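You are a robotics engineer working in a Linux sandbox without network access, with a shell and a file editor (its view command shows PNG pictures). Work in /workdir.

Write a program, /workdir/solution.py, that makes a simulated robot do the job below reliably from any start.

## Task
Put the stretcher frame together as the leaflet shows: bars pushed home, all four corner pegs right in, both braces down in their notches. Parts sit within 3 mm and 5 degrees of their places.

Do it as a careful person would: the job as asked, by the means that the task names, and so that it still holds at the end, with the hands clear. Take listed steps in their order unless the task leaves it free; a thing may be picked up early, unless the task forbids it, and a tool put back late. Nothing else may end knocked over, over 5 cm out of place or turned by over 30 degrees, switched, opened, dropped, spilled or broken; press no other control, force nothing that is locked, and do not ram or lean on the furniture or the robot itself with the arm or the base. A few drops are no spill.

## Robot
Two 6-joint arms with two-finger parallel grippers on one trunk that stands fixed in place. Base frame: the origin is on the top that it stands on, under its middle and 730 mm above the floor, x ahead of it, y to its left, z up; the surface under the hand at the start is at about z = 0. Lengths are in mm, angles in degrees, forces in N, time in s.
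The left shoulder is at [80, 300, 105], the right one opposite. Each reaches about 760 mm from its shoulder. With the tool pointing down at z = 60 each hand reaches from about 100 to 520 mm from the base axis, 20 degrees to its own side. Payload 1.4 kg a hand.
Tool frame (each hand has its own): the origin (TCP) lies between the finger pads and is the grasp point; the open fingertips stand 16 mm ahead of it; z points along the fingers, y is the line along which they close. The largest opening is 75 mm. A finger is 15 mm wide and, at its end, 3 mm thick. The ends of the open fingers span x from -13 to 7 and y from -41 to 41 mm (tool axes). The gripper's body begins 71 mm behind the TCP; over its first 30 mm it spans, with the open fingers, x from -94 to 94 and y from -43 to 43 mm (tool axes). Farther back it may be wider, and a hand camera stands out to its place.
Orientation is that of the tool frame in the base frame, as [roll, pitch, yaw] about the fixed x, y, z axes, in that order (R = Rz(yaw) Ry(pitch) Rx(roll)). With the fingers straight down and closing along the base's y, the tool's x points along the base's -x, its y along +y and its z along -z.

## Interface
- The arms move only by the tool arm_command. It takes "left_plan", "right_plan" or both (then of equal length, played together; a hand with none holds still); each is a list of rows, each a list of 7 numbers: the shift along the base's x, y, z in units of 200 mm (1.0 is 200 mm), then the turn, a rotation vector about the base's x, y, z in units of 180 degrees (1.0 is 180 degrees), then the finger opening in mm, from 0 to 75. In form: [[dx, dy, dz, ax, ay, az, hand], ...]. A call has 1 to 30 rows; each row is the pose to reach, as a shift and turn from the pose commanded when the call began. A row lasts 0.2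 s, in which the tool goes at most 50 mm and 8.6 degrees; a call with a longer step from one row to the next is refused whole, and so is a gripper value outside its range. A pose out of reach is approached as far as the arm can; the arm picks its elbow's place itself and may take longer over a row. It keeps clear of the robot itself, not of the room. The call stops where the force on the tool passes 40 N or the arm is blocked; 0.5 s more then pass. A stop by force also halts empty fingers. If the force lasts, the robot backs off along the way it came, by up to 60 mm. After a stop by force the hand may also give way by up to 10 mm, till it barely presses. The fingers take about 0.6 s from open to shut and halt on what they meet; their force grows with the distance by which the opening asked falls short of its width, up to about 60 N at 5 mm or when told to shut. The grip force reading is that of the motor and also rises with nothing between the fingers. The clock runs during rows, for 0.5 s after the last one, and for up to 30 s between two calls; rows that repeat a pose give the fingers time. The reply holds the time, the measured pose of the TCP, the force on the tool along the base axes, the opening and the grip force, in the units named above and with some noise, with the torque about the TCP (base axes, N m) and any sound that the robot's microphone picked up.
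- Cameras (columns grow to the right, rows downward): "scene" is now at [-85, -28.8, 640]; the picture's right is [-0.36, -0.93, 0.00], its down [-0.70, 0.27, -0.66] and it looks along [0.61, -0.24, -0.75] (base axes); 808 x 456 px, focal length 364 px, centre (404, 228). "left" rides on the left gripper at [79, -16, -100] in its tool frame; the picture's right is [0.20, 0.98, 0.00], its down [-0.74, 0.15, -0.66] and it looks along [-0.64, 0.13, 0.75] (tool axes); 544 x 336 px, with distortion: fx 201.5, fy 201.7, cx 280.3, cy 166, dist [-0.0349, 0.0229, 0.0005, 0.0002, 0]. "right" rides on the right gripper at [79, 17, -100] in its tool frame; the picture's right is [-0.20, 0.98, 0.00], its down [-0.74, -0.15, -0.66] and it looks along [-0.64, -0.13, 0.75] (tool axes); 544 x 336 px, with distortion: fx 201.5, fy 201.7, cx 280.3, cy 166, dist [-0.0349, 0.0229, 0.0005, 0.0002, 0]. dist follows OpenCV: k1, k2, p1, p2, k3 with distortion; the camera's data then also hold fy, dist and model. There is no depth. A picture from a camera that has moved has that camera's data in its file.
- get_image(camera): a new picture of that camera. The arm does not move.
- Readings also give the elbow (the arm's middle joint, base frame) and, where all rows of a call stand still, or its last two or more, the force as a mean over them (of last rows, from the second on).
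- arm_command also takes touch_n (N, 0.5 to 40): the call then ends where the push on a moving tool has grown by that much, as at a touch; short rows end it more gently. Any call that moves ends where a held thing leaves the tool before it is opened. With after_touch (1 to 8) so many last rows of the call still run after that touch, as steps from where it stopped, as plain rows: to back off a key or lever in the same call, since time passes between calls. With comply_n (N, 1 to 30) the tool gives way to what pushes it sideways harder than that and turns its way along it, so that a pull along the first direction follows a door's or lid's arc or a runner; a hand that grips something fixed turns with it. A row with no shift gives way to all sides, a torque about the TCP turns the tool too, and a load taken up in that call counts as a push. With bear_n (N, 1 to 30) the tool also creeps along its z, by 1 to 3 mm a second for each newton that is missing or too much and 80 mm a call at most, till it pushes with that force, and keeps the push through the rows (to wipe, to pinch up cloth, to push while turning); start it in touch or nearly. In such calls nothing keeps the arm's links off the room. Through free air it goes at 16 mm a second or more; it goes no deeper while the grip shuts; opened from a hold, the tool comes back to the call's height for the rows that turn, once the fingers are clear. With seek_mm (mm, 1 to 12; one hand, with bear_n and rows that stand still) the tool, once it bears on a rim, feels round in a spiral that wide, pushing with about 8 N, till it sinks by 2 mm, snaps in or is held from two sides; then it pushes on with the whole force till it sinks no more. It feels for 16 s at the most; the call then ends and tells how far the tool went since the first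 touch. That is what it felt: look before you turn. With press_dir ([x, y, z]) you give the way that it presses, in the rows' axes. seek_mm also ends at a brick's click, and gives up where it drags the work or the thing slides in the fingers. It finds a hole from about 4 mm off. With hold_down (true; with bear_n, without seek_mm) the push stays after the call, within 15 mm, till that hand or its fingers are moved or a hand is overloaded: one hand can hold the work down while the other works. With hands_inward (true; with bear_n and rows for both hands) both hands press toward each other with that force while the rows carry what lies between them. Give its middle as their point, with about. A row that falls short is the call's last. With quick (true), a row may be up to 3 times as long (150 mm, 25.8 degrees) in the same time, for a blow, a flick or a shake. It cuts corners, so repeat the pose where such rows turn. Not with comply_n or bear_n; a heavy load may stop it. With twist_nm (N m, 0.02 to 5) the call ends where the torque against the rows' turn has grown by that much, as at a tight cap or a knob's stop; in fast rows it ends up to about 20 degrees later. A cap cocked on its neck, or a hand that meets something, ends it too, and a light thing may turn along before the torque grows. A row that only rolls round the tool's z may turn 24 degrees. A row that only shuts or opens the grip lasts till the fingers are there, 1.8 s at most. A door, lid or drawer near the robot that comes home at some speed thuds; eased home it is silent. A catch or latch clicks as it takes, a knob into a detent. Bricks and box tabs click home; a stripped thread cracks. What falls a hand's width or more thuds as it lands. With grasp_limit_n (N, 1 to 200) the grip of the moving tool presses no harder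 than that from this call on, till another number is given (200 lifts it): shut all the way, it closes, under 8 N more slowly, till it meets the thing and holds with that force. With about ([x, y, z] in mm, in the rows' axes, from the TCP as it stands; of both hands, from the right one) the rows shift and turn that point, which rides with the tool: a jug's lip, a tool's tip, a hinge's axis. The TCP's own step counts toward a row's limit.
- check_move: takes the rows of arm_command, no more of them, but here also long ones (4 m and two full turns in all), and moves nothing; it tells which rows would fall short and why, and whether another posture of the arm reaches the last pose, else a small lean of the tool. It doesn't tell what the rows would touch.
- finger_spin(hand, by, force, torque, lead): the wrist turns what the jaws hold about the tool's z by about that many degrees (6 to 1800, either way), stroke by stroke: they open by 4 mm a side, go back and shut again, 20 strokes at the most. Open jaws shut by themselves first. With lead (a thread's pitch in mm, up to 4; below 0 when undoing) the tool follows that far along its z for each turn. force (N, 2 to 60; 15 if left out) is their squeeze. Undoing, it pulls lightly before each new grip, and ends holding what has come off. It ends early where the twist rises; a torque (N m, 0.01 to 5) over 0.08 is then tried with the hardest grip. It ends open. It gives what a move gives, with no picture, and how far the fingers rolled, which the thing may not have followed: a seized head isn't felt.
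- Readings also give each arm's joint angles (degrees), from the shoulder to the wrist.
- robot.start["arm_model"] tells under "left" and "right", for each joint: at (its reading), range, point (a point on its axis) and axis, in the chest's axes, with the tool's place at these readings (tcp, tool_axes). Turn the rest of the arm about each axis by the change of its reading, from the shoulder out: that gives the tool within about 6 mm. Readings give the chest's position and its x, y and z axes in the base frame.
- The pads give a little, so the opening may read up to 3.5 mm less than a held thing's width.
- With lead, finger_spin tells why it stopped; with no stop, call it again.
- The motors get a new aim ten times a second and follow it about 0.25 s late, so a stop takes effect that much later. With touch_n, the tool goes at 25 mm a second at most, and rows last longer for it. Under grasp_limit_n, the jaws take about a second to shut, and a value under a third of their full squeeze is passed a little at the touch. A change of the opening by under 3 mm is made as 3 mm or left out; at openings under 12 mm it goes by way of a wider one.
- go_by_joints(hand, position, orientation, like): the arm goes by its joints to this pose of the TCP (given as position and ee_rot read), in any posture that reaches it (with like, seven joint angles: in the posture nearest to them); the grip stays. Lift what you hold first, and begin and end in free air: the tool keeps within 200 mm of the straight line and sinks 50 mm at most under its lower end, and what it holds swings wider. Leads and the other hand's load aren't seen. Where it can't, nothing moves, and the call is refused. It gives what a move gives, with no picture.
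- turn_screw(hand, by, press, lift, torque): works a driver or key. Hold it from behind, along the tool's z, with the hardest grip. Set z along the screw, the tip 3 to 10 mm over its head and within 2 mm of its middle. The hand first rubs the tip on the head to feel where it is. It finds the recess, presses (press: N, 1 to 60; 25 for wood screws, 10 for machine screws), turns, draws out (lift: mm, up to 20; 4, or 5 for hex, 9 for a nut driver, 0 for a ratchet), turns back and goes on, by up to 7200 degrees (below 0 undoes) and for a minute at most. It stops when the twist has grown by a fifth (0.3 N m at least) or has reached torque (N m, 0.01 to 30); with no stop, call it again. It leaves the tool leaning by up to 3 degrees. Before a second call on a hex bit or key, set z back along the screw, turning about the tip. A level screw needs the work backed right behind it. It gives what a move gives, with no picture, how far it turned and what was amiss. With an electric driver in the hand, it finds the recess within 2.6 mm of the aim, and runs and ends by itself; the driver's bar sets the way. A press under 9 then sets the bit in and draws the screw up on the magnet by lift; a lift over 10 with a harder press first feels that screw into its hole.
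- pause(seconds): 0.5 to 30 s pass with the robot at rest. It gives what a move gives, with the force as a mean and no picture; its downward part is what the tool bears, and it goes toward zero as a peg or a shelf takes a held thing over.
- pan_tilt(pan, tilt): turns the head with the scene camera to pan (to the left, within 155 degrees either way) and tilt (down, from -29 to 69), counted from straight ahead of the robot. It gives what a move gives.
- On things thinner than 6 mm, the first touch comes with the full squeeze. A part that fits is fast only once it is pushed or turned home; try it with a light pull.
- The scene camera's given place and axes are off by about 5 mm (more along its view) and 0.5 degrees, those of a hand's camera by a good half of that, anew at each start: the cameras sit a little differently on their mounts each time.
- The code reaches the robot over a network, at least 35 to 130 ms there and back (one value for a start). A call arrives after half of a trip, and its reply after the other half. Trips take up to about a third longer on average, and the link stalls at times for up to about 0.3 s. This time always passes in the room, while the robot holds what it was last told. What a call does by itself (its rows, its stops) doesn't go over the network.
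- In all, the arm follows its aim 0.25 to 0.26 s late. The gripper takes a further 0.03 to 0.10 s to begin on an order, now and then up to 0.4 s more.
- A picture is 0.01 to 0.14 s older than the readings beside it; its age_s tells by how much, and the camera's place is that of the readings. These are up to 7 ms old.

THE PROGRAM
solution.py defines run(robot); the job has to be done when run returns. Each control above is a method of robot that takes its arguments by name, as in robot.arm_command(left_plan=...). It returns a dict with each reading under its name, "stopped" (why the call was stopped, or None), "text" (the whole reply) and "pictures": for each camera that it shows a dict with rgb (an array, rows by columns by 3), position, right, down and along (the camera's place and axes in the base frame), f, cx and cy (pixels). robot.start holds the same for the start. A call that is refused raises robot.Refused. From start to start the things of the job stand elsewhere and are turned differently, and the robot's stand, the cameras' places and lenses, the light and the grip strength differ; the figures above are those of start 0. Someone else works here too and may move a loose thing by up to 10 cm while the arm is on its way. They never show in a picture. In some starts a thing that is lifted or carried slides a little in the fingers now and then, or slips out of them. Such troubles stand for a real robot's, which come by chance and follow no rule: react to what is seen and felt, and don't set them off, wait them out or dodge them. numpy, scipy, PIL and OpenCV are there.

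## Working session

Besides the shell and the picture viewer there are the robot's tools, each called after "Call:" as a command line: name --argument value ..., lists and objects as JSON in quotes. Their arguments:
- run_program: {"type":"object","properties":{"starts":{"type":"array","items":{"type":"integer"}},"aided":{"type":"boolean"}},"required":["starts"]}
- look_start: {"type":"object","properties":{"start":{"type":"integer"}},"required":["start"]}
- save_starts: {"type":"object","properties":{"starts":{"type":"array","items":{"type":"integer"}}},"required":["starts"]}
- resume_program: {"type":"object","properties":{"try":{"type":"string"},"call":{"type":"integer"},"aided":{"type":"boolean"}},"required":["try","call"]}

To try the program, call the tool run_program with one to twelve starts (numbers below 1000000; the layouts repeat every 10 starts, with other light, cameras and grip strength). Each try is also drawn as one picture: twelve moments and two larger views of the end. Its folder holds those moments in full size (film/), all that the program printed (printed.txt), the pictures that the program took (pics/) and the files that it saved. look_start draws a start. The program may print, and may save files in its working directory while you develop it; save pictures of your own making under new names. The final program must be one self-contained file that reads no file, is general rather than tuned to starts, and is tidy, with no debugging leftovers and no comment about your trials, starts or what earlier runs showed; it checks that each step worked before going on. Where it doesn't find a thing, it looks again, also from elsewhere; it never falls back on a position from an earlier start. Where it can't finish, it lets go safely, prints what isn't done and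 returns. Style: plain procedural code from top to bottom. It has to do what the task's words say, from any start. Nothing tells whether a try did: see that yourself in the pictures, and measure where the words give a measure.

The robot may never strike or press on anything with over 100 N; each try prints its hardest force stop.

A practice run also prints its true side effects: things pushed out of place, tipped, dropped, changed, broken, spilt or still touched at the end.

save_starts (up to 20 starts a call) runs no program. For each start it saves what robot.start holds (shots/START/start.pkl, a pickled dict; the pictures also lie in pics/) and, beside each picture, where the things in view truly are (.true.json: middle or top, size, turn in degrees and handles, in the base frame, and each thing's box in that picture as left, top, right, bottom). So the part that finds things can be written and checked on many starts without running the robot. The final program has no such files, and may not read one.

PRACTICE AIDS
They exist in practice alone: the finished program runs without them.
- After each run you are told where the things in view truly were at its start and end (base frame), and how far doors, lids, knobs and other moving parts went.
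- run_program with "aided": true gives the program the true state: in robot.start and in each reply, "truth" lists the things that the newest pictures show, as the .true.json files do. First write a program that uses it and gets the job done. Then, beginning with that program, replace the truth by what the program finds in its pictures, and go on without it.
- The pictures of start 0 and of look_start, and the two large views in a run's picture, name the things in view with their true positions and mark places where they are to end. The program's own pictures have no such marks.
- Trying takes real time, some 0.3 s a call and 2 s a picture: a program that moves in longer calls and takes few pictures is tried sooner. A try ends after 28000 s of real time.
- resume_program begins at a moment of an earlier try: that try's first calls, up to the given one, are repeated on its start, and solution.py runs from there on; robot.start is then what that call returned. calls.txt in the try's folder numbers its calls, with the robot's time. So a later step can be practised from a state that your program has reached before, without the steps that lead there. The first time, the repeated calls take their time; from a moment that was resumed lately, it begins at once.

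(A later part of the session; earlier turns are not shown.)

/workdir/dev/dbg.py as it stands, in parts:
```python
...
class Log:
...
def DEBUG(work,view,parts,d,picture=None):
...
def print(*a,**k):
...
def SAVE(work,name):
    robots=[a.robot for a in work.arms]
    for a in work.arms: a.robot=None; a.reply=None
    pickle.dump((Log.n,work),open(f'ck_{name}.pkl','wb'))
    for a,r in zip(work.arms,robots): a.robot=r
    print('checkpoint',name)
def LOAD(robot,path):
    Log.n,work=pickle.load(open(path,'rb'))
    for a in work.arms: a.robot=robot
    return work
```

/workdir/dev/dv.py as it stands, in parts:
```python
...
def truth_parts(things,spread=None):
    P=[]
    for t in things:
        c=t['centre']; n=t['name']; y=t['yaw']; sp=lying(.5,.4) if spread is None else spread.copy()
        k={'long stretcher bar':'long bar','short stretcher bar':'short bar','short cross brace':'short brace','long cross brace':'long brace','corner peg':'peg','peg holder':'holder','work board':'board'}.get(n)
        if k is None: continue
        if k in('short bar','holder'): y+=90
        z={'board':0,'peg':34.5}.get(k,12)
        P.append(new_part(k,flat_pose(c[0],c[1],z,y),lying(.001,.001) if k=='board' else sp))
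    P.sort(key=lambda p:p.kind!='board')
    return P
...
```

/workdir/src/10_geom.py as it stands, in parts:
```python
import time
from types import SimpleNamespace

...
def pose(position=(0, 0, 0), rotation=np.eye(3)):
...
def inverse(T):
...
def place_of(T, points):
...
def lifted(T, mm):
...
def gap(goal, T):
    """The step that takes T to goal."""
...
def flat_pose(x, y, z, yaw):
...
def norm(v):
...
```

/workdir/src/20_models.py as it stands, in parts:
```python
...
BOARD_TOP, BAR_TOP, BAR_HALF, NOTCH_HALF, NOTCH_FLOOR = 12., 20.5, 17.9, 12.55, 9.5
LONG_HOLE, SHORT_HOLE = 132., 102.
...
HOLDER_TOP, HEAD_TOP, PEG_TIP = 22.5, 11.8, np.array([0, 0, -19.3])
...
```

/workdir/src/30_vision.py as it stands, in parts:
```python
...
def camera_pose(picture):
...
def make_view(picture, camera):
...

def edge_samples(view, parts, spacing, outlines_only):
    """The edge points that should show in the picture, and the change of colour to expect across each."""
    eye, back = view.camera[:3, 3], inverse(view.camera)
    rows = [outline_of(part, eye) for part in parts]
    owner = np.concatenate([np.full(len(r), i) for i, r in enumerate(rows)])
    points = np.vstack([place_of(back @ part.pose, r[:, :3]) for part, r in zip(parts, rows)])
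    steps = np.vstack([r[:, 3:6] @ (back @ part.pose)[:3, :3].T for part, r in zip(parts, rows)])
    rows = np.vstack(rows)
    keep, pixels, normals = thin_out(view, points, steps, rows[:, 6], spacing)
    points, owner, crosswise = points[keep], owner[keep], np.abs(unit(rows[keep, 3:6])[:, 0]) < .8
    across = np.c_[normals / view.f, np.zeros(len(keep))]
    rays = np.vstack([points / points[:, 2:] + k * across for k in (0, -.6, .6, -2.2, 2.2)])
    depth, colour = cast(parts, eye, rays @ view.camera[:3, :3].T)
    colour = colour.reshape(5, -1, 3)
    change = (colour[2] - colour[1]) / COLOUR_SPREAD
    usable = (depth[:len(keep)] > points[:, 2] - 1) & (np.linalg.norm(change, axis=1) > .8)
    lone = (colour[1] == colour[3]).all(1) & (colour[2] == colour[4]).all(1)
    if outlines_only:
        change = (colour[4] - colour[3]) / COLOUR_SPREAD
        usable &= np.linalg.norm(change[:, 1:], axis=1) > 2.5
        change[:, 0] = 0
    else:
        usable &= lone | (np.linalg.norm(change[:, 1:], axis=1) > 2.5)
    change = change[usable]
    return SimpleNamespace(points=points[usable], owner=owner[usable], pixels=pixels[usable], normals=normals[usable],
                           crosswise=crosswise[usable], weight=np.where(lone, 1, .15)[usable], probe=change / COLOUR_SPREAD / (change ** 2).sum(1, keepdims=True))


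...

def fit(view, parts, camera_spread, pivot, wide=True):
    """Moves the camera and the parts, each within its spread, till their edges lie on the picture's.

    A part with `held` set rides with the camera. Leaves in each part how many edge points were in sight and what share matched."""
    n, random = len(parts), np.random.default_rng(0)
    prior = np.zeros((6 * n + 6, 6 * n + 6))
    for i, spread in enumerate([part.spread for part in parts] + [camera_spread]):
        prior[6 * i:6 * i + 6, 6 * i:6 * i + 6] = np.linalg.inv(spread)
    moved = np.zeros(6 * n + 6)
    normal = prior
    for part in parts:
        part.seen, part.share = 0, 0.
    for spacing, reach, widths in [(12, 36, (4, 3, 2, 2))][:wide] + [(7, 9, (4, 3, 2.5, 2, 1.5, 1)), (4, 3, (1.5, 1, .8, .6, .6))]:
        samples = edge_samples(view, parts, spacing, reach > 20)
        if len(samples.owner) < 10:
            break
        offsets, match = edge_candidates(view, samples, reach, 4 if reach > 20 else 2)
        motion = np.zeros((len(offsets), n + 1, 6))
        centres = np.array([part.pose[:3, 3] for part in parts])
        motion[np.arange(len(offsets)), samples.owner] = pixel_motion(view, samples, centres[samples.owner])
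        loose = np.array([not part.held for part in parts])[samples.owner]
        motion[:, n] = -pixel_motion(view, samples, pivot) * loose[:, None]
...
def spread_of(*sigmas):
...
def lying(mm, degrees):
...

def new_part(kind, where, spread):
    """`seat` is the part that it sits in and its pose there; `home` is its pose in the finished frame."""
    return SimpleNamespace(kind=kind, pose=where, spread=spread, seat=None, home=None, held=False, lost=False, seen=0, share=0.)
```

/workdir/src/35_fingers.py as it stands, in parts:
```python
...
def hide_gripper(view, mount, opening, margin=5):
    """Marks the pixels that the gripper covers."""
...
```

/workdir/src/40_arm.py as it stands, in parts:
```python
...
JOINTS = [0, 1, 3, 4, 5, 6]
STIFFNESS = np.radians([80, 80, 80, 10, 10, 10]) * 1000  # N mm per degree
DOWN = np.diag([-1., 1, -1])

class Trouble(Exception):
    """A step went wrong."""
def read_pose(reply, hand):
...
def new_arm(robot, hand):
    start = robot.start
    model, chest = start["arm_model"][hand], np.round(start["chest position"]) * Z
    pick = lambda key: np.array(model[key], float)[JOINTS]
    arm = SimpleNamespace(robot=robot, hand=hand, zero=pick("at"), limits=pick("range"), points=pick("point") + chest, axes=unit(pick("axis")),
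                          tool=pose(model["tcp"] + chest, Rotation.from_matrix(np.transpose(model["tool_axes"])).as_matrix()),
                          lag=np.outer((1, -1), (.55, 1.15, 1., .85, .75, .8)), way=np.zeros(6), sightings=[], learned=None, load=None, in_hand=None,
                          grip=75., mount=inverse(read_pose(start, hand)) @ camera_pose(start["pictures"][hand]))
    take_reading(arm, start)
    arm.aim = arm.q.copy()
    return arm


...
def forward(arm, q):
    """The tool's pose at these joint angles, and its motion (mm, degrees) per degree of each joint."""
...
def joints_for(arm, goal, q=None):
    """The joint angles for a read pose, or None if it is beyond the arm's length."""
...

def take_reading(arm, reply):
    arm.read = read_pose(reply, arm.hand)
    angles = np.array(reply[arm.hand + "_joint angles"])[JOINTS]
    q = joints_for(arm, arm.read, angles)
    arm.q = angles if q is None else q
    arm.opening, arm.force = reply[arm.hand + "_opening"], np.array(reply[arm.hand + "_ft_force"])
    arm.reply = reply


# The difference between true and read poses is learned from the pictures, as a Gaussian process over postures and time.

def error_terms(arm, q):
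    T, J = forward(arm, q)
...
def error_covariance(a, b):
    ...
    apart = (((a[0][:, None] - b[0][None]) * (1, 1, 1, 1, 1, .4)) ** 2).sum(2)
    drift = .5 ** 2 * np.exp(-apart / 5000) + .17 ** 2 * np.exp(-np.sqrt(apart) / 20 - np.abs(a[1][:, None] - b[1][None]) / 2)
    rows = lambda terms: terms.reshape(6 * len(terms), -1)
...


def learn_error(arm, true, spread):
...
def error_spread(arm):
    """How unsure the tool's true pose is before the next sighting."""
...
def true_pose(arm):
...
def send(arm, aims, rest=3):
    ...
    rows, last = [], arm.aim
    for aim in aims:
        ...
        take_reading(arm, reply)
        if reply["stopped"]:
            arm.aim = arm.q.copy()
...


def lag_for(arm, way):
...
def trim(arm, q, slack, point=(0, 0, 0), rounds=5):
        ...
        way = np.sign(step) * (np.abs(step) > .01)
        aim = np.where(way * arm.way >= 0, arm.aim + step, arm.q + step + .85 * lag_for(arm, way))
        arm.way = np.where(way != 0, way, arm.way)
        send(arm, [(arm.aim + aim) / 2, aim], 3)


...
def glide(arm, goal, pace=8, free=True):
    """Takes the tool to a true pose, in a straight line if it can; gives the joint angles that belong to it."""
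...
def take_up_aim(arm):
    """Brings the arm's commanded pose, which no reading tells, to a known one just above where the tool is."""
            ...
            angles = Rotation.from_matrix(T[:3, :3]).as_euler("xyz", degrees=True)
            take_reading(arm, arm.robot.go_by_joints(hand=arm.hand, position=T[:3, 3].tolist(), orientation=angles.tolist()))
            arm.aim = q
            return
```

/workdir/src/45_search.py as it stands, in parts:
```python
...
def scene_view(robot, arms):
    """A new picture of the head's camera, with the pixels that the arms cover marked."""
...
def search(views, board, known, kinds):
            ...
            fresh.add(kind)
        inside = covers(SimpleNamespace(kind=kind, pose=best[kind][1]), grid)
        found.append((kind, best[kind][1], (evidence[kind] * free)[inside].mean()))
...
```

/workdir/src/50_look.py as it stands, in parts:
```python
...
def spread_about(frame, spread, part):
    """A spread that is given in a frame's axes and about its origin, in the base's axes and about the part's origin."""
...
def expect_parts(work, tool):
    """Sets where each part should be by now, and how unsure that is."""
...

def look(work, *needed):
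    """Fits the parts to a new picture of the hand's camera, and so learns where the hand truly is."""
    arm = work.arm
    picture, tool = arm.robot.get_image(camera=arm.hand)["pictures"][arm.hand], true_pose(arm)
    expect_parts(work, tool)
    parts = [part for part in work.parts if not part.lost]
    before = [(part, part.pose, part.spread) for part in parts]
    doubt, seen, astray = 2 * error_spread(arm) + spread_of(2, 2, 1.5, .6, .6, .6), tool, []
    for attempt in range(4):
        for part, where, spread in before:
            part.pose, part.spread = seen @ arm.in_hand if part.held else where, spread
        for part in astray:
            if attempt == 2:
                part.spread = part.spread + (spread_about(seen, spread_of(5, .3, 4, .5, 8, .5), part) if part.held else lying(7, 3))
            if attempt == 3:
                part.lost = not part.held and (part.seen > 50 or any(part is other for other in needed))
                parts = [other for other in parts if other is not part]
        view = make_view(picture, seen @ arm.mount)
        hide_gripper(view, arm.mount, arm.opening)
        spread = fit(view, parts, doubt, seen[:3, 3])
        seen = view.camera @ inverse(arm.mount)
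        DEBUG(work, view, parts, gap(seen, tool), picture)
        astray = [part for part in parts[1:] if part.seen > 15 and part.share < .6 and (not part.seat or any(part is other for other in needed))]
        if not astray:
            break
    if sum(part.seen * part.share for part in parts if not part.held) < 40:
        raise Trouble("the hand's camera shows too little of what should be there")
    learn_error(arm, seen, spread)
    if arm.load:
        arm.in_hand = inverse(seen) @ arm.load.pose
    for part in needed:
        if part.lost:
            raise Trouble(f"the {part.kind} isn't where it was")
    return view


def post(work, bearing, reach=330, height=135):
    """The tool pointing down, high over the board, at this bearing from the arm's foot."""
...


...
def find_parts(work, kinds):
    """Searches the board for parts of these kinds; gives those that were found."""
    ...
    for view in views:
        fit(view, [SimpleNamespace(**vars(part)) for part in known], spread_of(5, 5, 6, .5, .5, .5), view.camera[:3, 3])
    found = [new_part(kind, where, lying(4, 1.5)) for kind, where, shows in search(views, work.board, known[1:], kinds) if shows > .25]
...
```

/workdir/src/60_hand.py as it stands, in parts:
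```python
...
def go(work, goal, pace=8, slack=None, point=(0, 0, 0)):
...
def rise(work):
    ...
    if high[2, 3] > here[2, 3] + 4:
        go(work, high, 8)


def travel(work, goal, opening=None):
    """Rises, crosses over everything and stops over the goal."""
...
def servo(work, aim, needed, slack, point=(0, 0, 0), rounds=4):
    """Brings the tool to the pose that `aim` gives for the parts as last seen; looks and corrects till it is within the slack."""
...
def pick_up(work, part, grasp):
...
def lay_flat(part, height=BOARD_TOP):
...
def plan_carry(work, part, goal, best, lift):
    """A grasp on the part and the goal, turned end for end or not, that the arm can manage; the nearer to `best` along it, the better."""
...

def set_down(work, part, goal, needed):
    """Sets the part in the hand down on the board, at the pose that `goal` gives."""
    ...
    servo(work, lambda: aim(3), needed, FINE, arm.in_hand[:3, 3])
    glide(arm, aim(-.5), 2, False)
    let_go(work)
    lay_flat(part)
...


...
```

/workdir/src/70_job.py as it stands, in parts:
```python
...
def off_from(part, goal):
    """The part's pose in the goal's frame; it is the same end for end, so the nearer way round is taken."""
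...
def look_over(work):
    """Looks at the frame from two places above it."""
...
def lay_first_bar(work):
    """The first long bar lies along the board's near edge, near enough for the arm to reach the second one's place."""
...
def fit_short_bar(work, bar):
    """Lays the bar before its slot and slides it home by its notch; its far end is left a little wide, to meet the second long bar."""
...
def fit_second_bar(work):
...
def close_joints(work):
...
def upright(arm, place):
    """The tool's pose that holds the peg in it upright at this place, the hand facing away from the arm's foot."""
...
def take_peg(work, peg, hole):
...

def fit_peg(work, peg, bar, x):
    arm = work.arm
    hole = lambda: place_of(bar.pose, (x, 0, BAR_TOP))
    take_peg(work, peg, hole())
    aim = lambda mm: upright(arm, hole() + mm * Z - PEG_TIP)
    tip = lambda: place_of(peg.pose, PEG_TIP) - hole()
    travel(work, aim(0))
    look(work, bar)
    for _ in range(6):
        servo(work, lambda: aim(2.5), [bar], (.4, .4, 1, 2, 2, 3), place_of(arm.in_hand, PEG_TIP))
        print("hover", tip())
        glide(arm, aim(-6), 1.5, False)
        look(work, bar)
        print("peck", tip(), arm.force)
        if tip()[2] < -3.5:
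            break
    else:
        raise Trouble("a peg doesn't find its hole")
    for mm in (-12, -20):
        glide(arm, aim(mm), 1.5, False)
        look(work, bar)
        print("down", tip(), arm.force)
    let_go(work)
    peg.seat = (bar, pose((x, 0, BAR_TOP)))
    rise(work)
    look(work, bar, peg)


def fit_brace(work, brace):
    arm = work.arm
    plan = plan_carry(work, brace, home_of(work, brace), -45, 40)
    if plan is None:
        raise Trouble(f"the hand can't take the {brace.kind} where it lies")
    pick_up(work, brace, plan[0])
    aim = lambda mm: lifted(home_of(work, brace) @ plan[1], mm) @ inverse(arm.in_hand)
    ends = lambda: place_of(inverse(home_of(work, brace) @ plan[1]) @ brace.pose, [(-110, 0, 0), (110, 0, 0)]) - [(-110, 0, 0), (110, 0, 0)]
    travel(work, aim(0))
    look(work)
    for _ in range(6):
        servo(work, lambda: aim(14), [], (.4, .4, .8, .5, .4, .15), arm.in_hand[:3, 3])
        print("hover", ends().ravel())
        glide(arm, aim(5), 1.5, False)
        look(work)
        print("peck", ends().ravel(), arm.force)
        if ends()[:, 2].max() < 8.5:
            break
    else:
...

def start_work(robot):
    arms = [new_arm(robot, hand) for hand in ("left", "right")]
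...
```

```bash
cd /workdir && python3 - <<'E'
p='/workdir/src/40_arm.py'; s=open(p).read()
s=s.replace('''STIFFNESS = np.radians([80, 80, 80, 10, 10, 10]) * 1000  # N mm per degree
''','''BACKLASH = np.array([.15, 0, 0, 0, .14, .05])  # degrees either way, of the joints that gravity doesn't preload
FLEX = .04  # how far a link gives, as a share of its motor's lag
''')
s=s.replace('''lag=np.outer((1, -1), (.55, 1.15, 1., .85, .75, .8)), way=np.zeros(6), sightings=[], learned=None, load=None, in_hand=None,
                          grip=75., mount=inverse(read_pose(start, hand)) @ camera_pose(start["pictures"][hand]))
    take_reading(arm, start)
    arm.aim = arm.q.copy()
''','''lag=np.outer((1, -1), (.55, 1.2, 1., .85, .85, .85)), way=np.zeros(6), taken_up=np.zeros(6), sightings=[], learned=None,
                          load=None, grip=75., mount=inverse(read_pose(start, hand)) @ camera_pose(start["pictures"][hand]))
    arm.aim = arm.motors = np.array(start[hand + "_joint angles"])[JOINTS]
    take_reading(arm, start)
''')
a=s.index('def take_reading('); b=s.index('# The difference between')
s=s[:a]+'''def take_reading(arm, reply):
    """Takes the joints' angles from a reply: the motors', less what backlash and flex have swallowed."""
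    angles = np.array(reply[arm.hand + "_joint angles"])[JOINTS]
    motors = joints_for(arm, read_pose(reply, arm.hand), angles)
    motors = angles if motors is None else motors
    arm.taken_up, arm.motors = np.clip(arm.taken_up + motors - arm.motors, -BACKLASH, BACKLASH), motors
    arm.q = motors - arm.taken_up - FLEX * np.clip(arm.aim - motors, -4, 4)
    arm.read = forward(arm, arm.q)[0]
    arm.opening, arm.force = reply[arm.hand + "_opening"], np.array(reply[arm.hand + "_ft_force"])


'''+s[b:]
s=s.replace('''            arm.aim = arm.q.copy()
            raise''','''            arm.aim = arm.motors
            raise''')
s=s.replace('''        aim = np.where(way * arm.way >= 0, arm.aim + step, arm.q + step + .85 * lag_for(arm, way))
''','''        onward = arm.aim + step + np.abs(way) * (way * BACKLASH - arm.taken_up)
        aim = np.where((way * arm.way > 0) | (way == 0), onward, arm.q + step + .85 * lag_for(arm, way))
        DEBUG_TRIM(arm, step, way, aim)
''')
s=s.replace('''            take_reading(arm, arm.robot.go_by_joints(hand=arm.hand, position=T[:3, 3].tolist(), orientation=angles.tolist()))
            arm.aim = q
''','''            reply = arm.robot.go_by_joints(hand=arm.hand, position=T[:3, 3].tolist(), orientation=angles.tolist())
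            arm.aim = q
            take_reading(arm, reply)
''')
s=s.replace("drift = .5 ** 2 * np.exp(-apart / 5000) + .17 ** 2 *","drift = .5 ** 2 * np.exp(-apart / 5000) + .14 ** 2 *")
open(p,'w').write(s)

p='/workdir/src/30_vision.py'; s=open(p).read()
s=s.replace('''def edge_samples(view, parts, spacing, outlines_only):''','''def edge_samples(view, parts, spacing, outlines_only, ignored):''')
s=s.replace('''    lone = (colour[1] == colour[3])''','''    usable &= np.array([part not in ignored for part in parts])[owner]
    lone = (colour[1] == colour[3])''')
s=s.replace('def fit(view, parts, camera_spread, pivot, wide=True):','def fit(view, parts, camera_spread, pivot, wide=True, ignored=()):')
s=s.replace('edge_samples(view, parts, spacing, reach > 20)','edge_samples(view, parts, spacing, reach > 20, ignored)')
a=s.index('def new_part(')
s=s[:a]+'''@dataclass(eq=False)
class Part:
    kind: str
    pose: np.ndarray
    spread: np.ndarray
    home: np.ndarray = None  # its pose in the finished frame
    seat: tuple = None  # the part that it sits in, and its pose there
    held: bool = False
    lost: bool = False
    seen: float = 0
    share: float = 0
'''
open(p,'w').write(s)
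p='/workdir/src/10_geom.py'; s=open(p).read()
s=s.replace('import time\n','from dataclasses import dataclass, replace\n'); open(p,'w').write(s)
for f in ('45_search','50_look','70_job'):
    p=f'/workdir/src/{f}.py'; s=open(p).read()
    s=s.replace('new_part(','Part(').replace('SimpleNamespace(**vars(part))','replace(part)').replace('SimpleNamespace(kind=kind, pose=best[kind][1])','Part(kind, best[kind][1], None)')
    open(p,'w').write(s)

p='/workdir/src/50_look.py'; s=open(p).read()
a=s.index('def look('); b=s.index('def post(')
s=s[:a]+'''def look(work, *needed):
    """Fits the parts to a new picture of the hand's camera, and so learns where the hand truly is.

    Parts that don't match are first given more room to have moved, and then left out."""
    arm = work.arm
    picture, tool = arm.robot.get_image(camera=arm.hand)["pictures"][arm.hand], true_pose(arm)
    expect_parts(work, tool)
    parts = [part for part in work.parts if not part.lost]
    before = [(part, part.pose, part.spread) for part in parts]
    doubt, seen, astray = 2 * error_spread(arm) + spread_of(2, 2, 1.5, .6, .6, .6), tool, []
    for attempt in range(4):
        for part, where, spread in before:
            part.pose, part.spread = seen @ arm.in_hand if part.held else where, spread
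        for part in astray:
            if attempt == 2:
                part.spread = part.spread + (spread_about(seen, spread_of(5, .3, 4, .5, 8, .5), part) if part.held else lying(7, 3))
            if attempt == 3:
                part.lost = not part.held and (part in needed or part.seen > 60 and part.share < .3)
        view = make_view(picture, seen @ arm.mount)
        hide_gripper(view, arm.mount, arm.opening)
        spread = fit(view, [part for part in parts if not part.lost], doubt, seen[:3, 3], ignored=astray if attempt == 3 else ())
        seen = view.camera @ inverse(arm.mount)
        DEBUG(work, view, parts, gap(seen, tool), picture)
        astray = [part for part in parts[1:] if part.seen > 15 and part.share < .6 and (not part.seat or part in needed)]
        if not astray:
            break
    if sum(part.seen * part.share for part in parts if not part.held and not part.lost) < 40:
        raise Trouble("the hand's camera shows too little of what should be there")
    learn_error(arm, seen, spread)
    if arm.load:
        arm.in_hand = inverse(seen) @ arm.load.pose
    for part in needed:
        if part.lost:
            raise Trouble(f"the {part.kind} isn't where it was")


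'''+s[b:]
s+='''

def find_lost(work):
    """Searches for the parts that weren't where they should be."""
    for _ in range(3):
        lost = [part for part in work.parts if part.lost and part.kind != "peg"]
        if not lost:
            return
        rise(work)
        for found in find_parts(work, [part.kind for part in lost]):
            part = min((part for part in lost if part.lost and part.kind == found.kind), key=lambda part: norm(part.pose[:3, 3] - found.pose[:3, 3]))
            off_from(found, part.pose)
            part.pose, part.spread, part.lost = found.pose, found.spread, False
    raise Trouble(f"the {lost[0].kind} is nowhere to be seen")
'''
open(p,'w').write(s)

p='/workdir/src/60_hand.py'; s=open(p).read()
s=s.replace('''    look(work)
    rise(work)
    look(work)


def let_go''','''    look(work)


def sink(work, mm):
    """Lowers the hand slowly and straight from where it is."""
    glide(work.arm, lifted(true_pose(work.arm), -mm), 1.5, False)


def let_go''')
s=s.replace('''        go(work, high, 8)
''','''        go(work, high, 4 if work.arm.load else 8)
''')
s=s.replace('''    glide(arm, aim(-.5), 2, False)
''','''    sink(work, part.pose[2, 3] - goal()[2, 3] + .5)
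''')
s=s.replace('''    travel(work, aim(0))
    look(work, *needed)
    servo(work, lambda: aim(24)''','''    bring(work, aim, needed)
    servo(work, lambda: aim(24)''')
s=s.replace('''def set_down(''','''def bring(work, aim, needed):
    """Lifts the part in the hand and carries it over the pose that `aim` gives."""
    rise(work)
    look(work)
    travel(work, aim(0))
    look(work, *needed)


def set_down(''')
open(p,'w').write(s)

p='/workdir/src/40_arm.py'; s=open(p).read()
s=s.replace('''        if reply["stopped"]:''','''        if arm.load and arm.grip == 0 and arm.opening < 4:
            arm.load.held, arm.load.lost, arm.load = False, True, None
            reply = {"stopped": "what it held has slipped out"}
        if reply["stopped"]:''')
open(p,'w').write(s)

p='/workdir/src/70_job.py'; s=open(p).read()
a=s.index('def fit_peg('); b=s.index('def start_work(')
s=s[:a]+'''def fit_peg(work, peg, bar, x):
    arm = work.arm
    hole = lambda: place_of(bar.pose, (x, 0, BAR_TOP))
    take_peg(work, peg, hole())
    aim = lambda mm: upright(arm, hole() + mm * Z - PEG_TIP)
    tip = lambda: place_of(peg.pose, PEG_TIP) - hole()
    bring(work, aim, [bar])
    for _ in range(8):
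        servo(work, lambda: aim(2), [bar], (.45, .45, 1, 2, 2, 3), place_of(arm.in_hand, PEG_TIP))
        print("hover", tip())
        sink(work, tip()[2] + 6)
        look(work, bar)
        print("peck", tip(), arm.force)
        if tip()[2] < -3.5:
            break
    else:
        raise Trouble("a peg doesn't find its hole")
    for beyond in (1.5, 5, 9):
        sink(work, tip()[2] - PEG_TIP[2] + beyond)
        look(work, bar)
        print("down", tip(), arm.force)
        if tip()[2] < PEG_TIP[2] + 1:
            break
    let_go(work)
    peg.seat = (bar, pose((x, 0, BAR_TOP)))
    rise(work)
    look(work, bar, peg)


def brace_goal(work, brace):
    """Where a brace has to go: on the line between its two notches, with its lap where the other brace crosses."""
    short = brace.kind == "short brace"
    a, b = (bar.pose[:3, 3] for bar in ((work.first, work.second) if short else work.sides))
    line = flat_pose(*(a + b)[:2] / 2, BOARD_TOP + NOTCH_FLOOR, np.degrees(np.arctan2(b[1] - a[1], b[0] - a[0])))
    crossing = place_of(inverse(line), [part.pose[:3, 3] for part in (work.sides if short else work.braces[:1])]).mean(0)
    return line @ pose((crossing[0] / (2 if short else 1), 0 if short else np.clip(crossing[1] / 2, -.5, .5), 0))


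def fit_brace(work, brace):
    arm = work.arm
    plan = plan_carry(work, brace, brace_goal(work, brace), -45, 40)
    if plan is None:
        raise Trouble(f"the hand can't take the {brace.kind} where it lies")
    pick_up(work, brace, plan[0])
    goal = lambda: brace_goal(work, brace) @ plan[1]
    aim = lambda mm: lifted(goal(), mm) @ inverse(arm.in_hand)
    ends = lambda: place_of(inverse(goal()) @ brace.pose, [(-110, 0, 0), (110, 0, 0)]) - [(-110, 0, 0), (110, 0, 0)]
    bring(work, aim, [])
    for _ in range(8):
        servo(work, lambda: aim(13.5), [], (.5, .5, .8, .5, .4, .18), arm.in_hand[:3, 3])
        print("hover", ends().ravel())
        sink(work, ends()[:, 2].mean() - 6.5)
        look(work)
        print("peck", ends().ravel(), arm.force)
        if ends()[:, 2].max() < 9:
            break
    else:
        raise Trouble("a brace doesn't find its notches")
    for _ in range(6):
        if abs(ends()[0, 0]) > .4 or ends()[:, 2].max() < 6.5:
            servo(work, lambda: aim(2 if brace.kind == "short brace" else 7.2), [], (.4, .4, .8, .8, .4, .4), arm.in_hand[:3, 3], 3)
            print("hover2", ends().ravel())
        sink(work, ends()[:, 2].mean() + 1)
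        look(work)
        print("down", ends().ravel(), arm.force)
        if ends()[:, 2].max() < 2 and (abs(ends()[0, 0]) < .7 or brace.kind == "long brace"):
            break
    else:
        raise Trouble(f"the {brace.kind} doesn't go down")
    let_go(work)
    lay_flat(brace, BOARD_TOP + NOTCH_FLOOR)
    look_over(work)


'''+s[b:]
open(p,'w').write(s)
E
sed -i 's/new_part(/Part(/' dev/dv.py
cat >> dev/dbg.py <<'E'
def DEBUG_TRIM(arm,step,way,aim):
    with open('trims.pkl','ab') as f: pickle.dump((Log.n,arm.q,arm.aim,arm.way,arm.taken_up,arm.lag.copy(),step,aim),f)
E
python3 - <<'E'
p='/workdir/dev/dbg.py'; s=open(p).read()
s=s.replace("a.robot=None; a.reply=None","a.robot=None").replace("pickle.dump((Log.n,work),open(f'ck_{name}.pkl','wb'))","""ids={id(p):i for i,p in enumerate(work.parts)}
    class P(pickle.Pickler):
        def persistent_id(s,o): return ids.get(id(o))
    with open(f'ck_{name}.pkl','wb') as f:
        pickle.dump(len(ids),f); P(f).dump((Log.n,work,[vars(p) for p in work.parts]))""")
s=s.replace("Log.n,work=pickle.load(open(path,'rb'))","""f=open(path,'rb'); parts=[Part(None,None,None) for _ in range(pickle.load(f))]
    class U(pickle.Unpickler):
        def persistent_load(s,i): return parts[i]
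    Log.n,work,fields=U(f).load()
    for p,v in zip(parts,fields): vars(p).update(v)""")
open(p,'w').write(s)
E
cat > dev/e3.py <<'E'

def run(robot):
    robot=Log(robot); work=start_work(robot); arm=work.arm
    steps=[('A',lambda:lay_first_bar(work))]+[(f'S{i}',lambda b=b:fit_short_bar(work,b)) for i,b in enumerate(work.sides)]
    steps+=[('B',lambda:fit_second_bar(work)),('closed',lambda:close_joints(work))]
    steps+=[(f'p{i}',lambda peg=peg,c=c:fit_peg(work,peg,*c)) for i,(peg,c) in enumerate(zip(sorted(work.pegs,key=lambda p:p.pose[0,3]),[(b,x) for b in (work.first,work.second) for x in (-LONG_HOLE,LONG_HOLE)]))]
    steps+=[('pegs',lambda:look_over(work))]+[(f'b{i}',lambda b=b:fit_brace(work,b)) for i,b in enumerate(work.braces)]
    for name,step in steps:
        for k in range(3):
            try:
                find_lost(work); step(); SAVE(work,name); break
            except Trouble as t:
                print('TROUBLE',name,t); SAVE(work,f'T{Log.n}')
                if arm.load or 'peg' in str(t) or k==2: scene_view(robot,work.arms); return
                rise(work); take_up_aim(arm)
E
./mk e3
```

```text
(no output)
```

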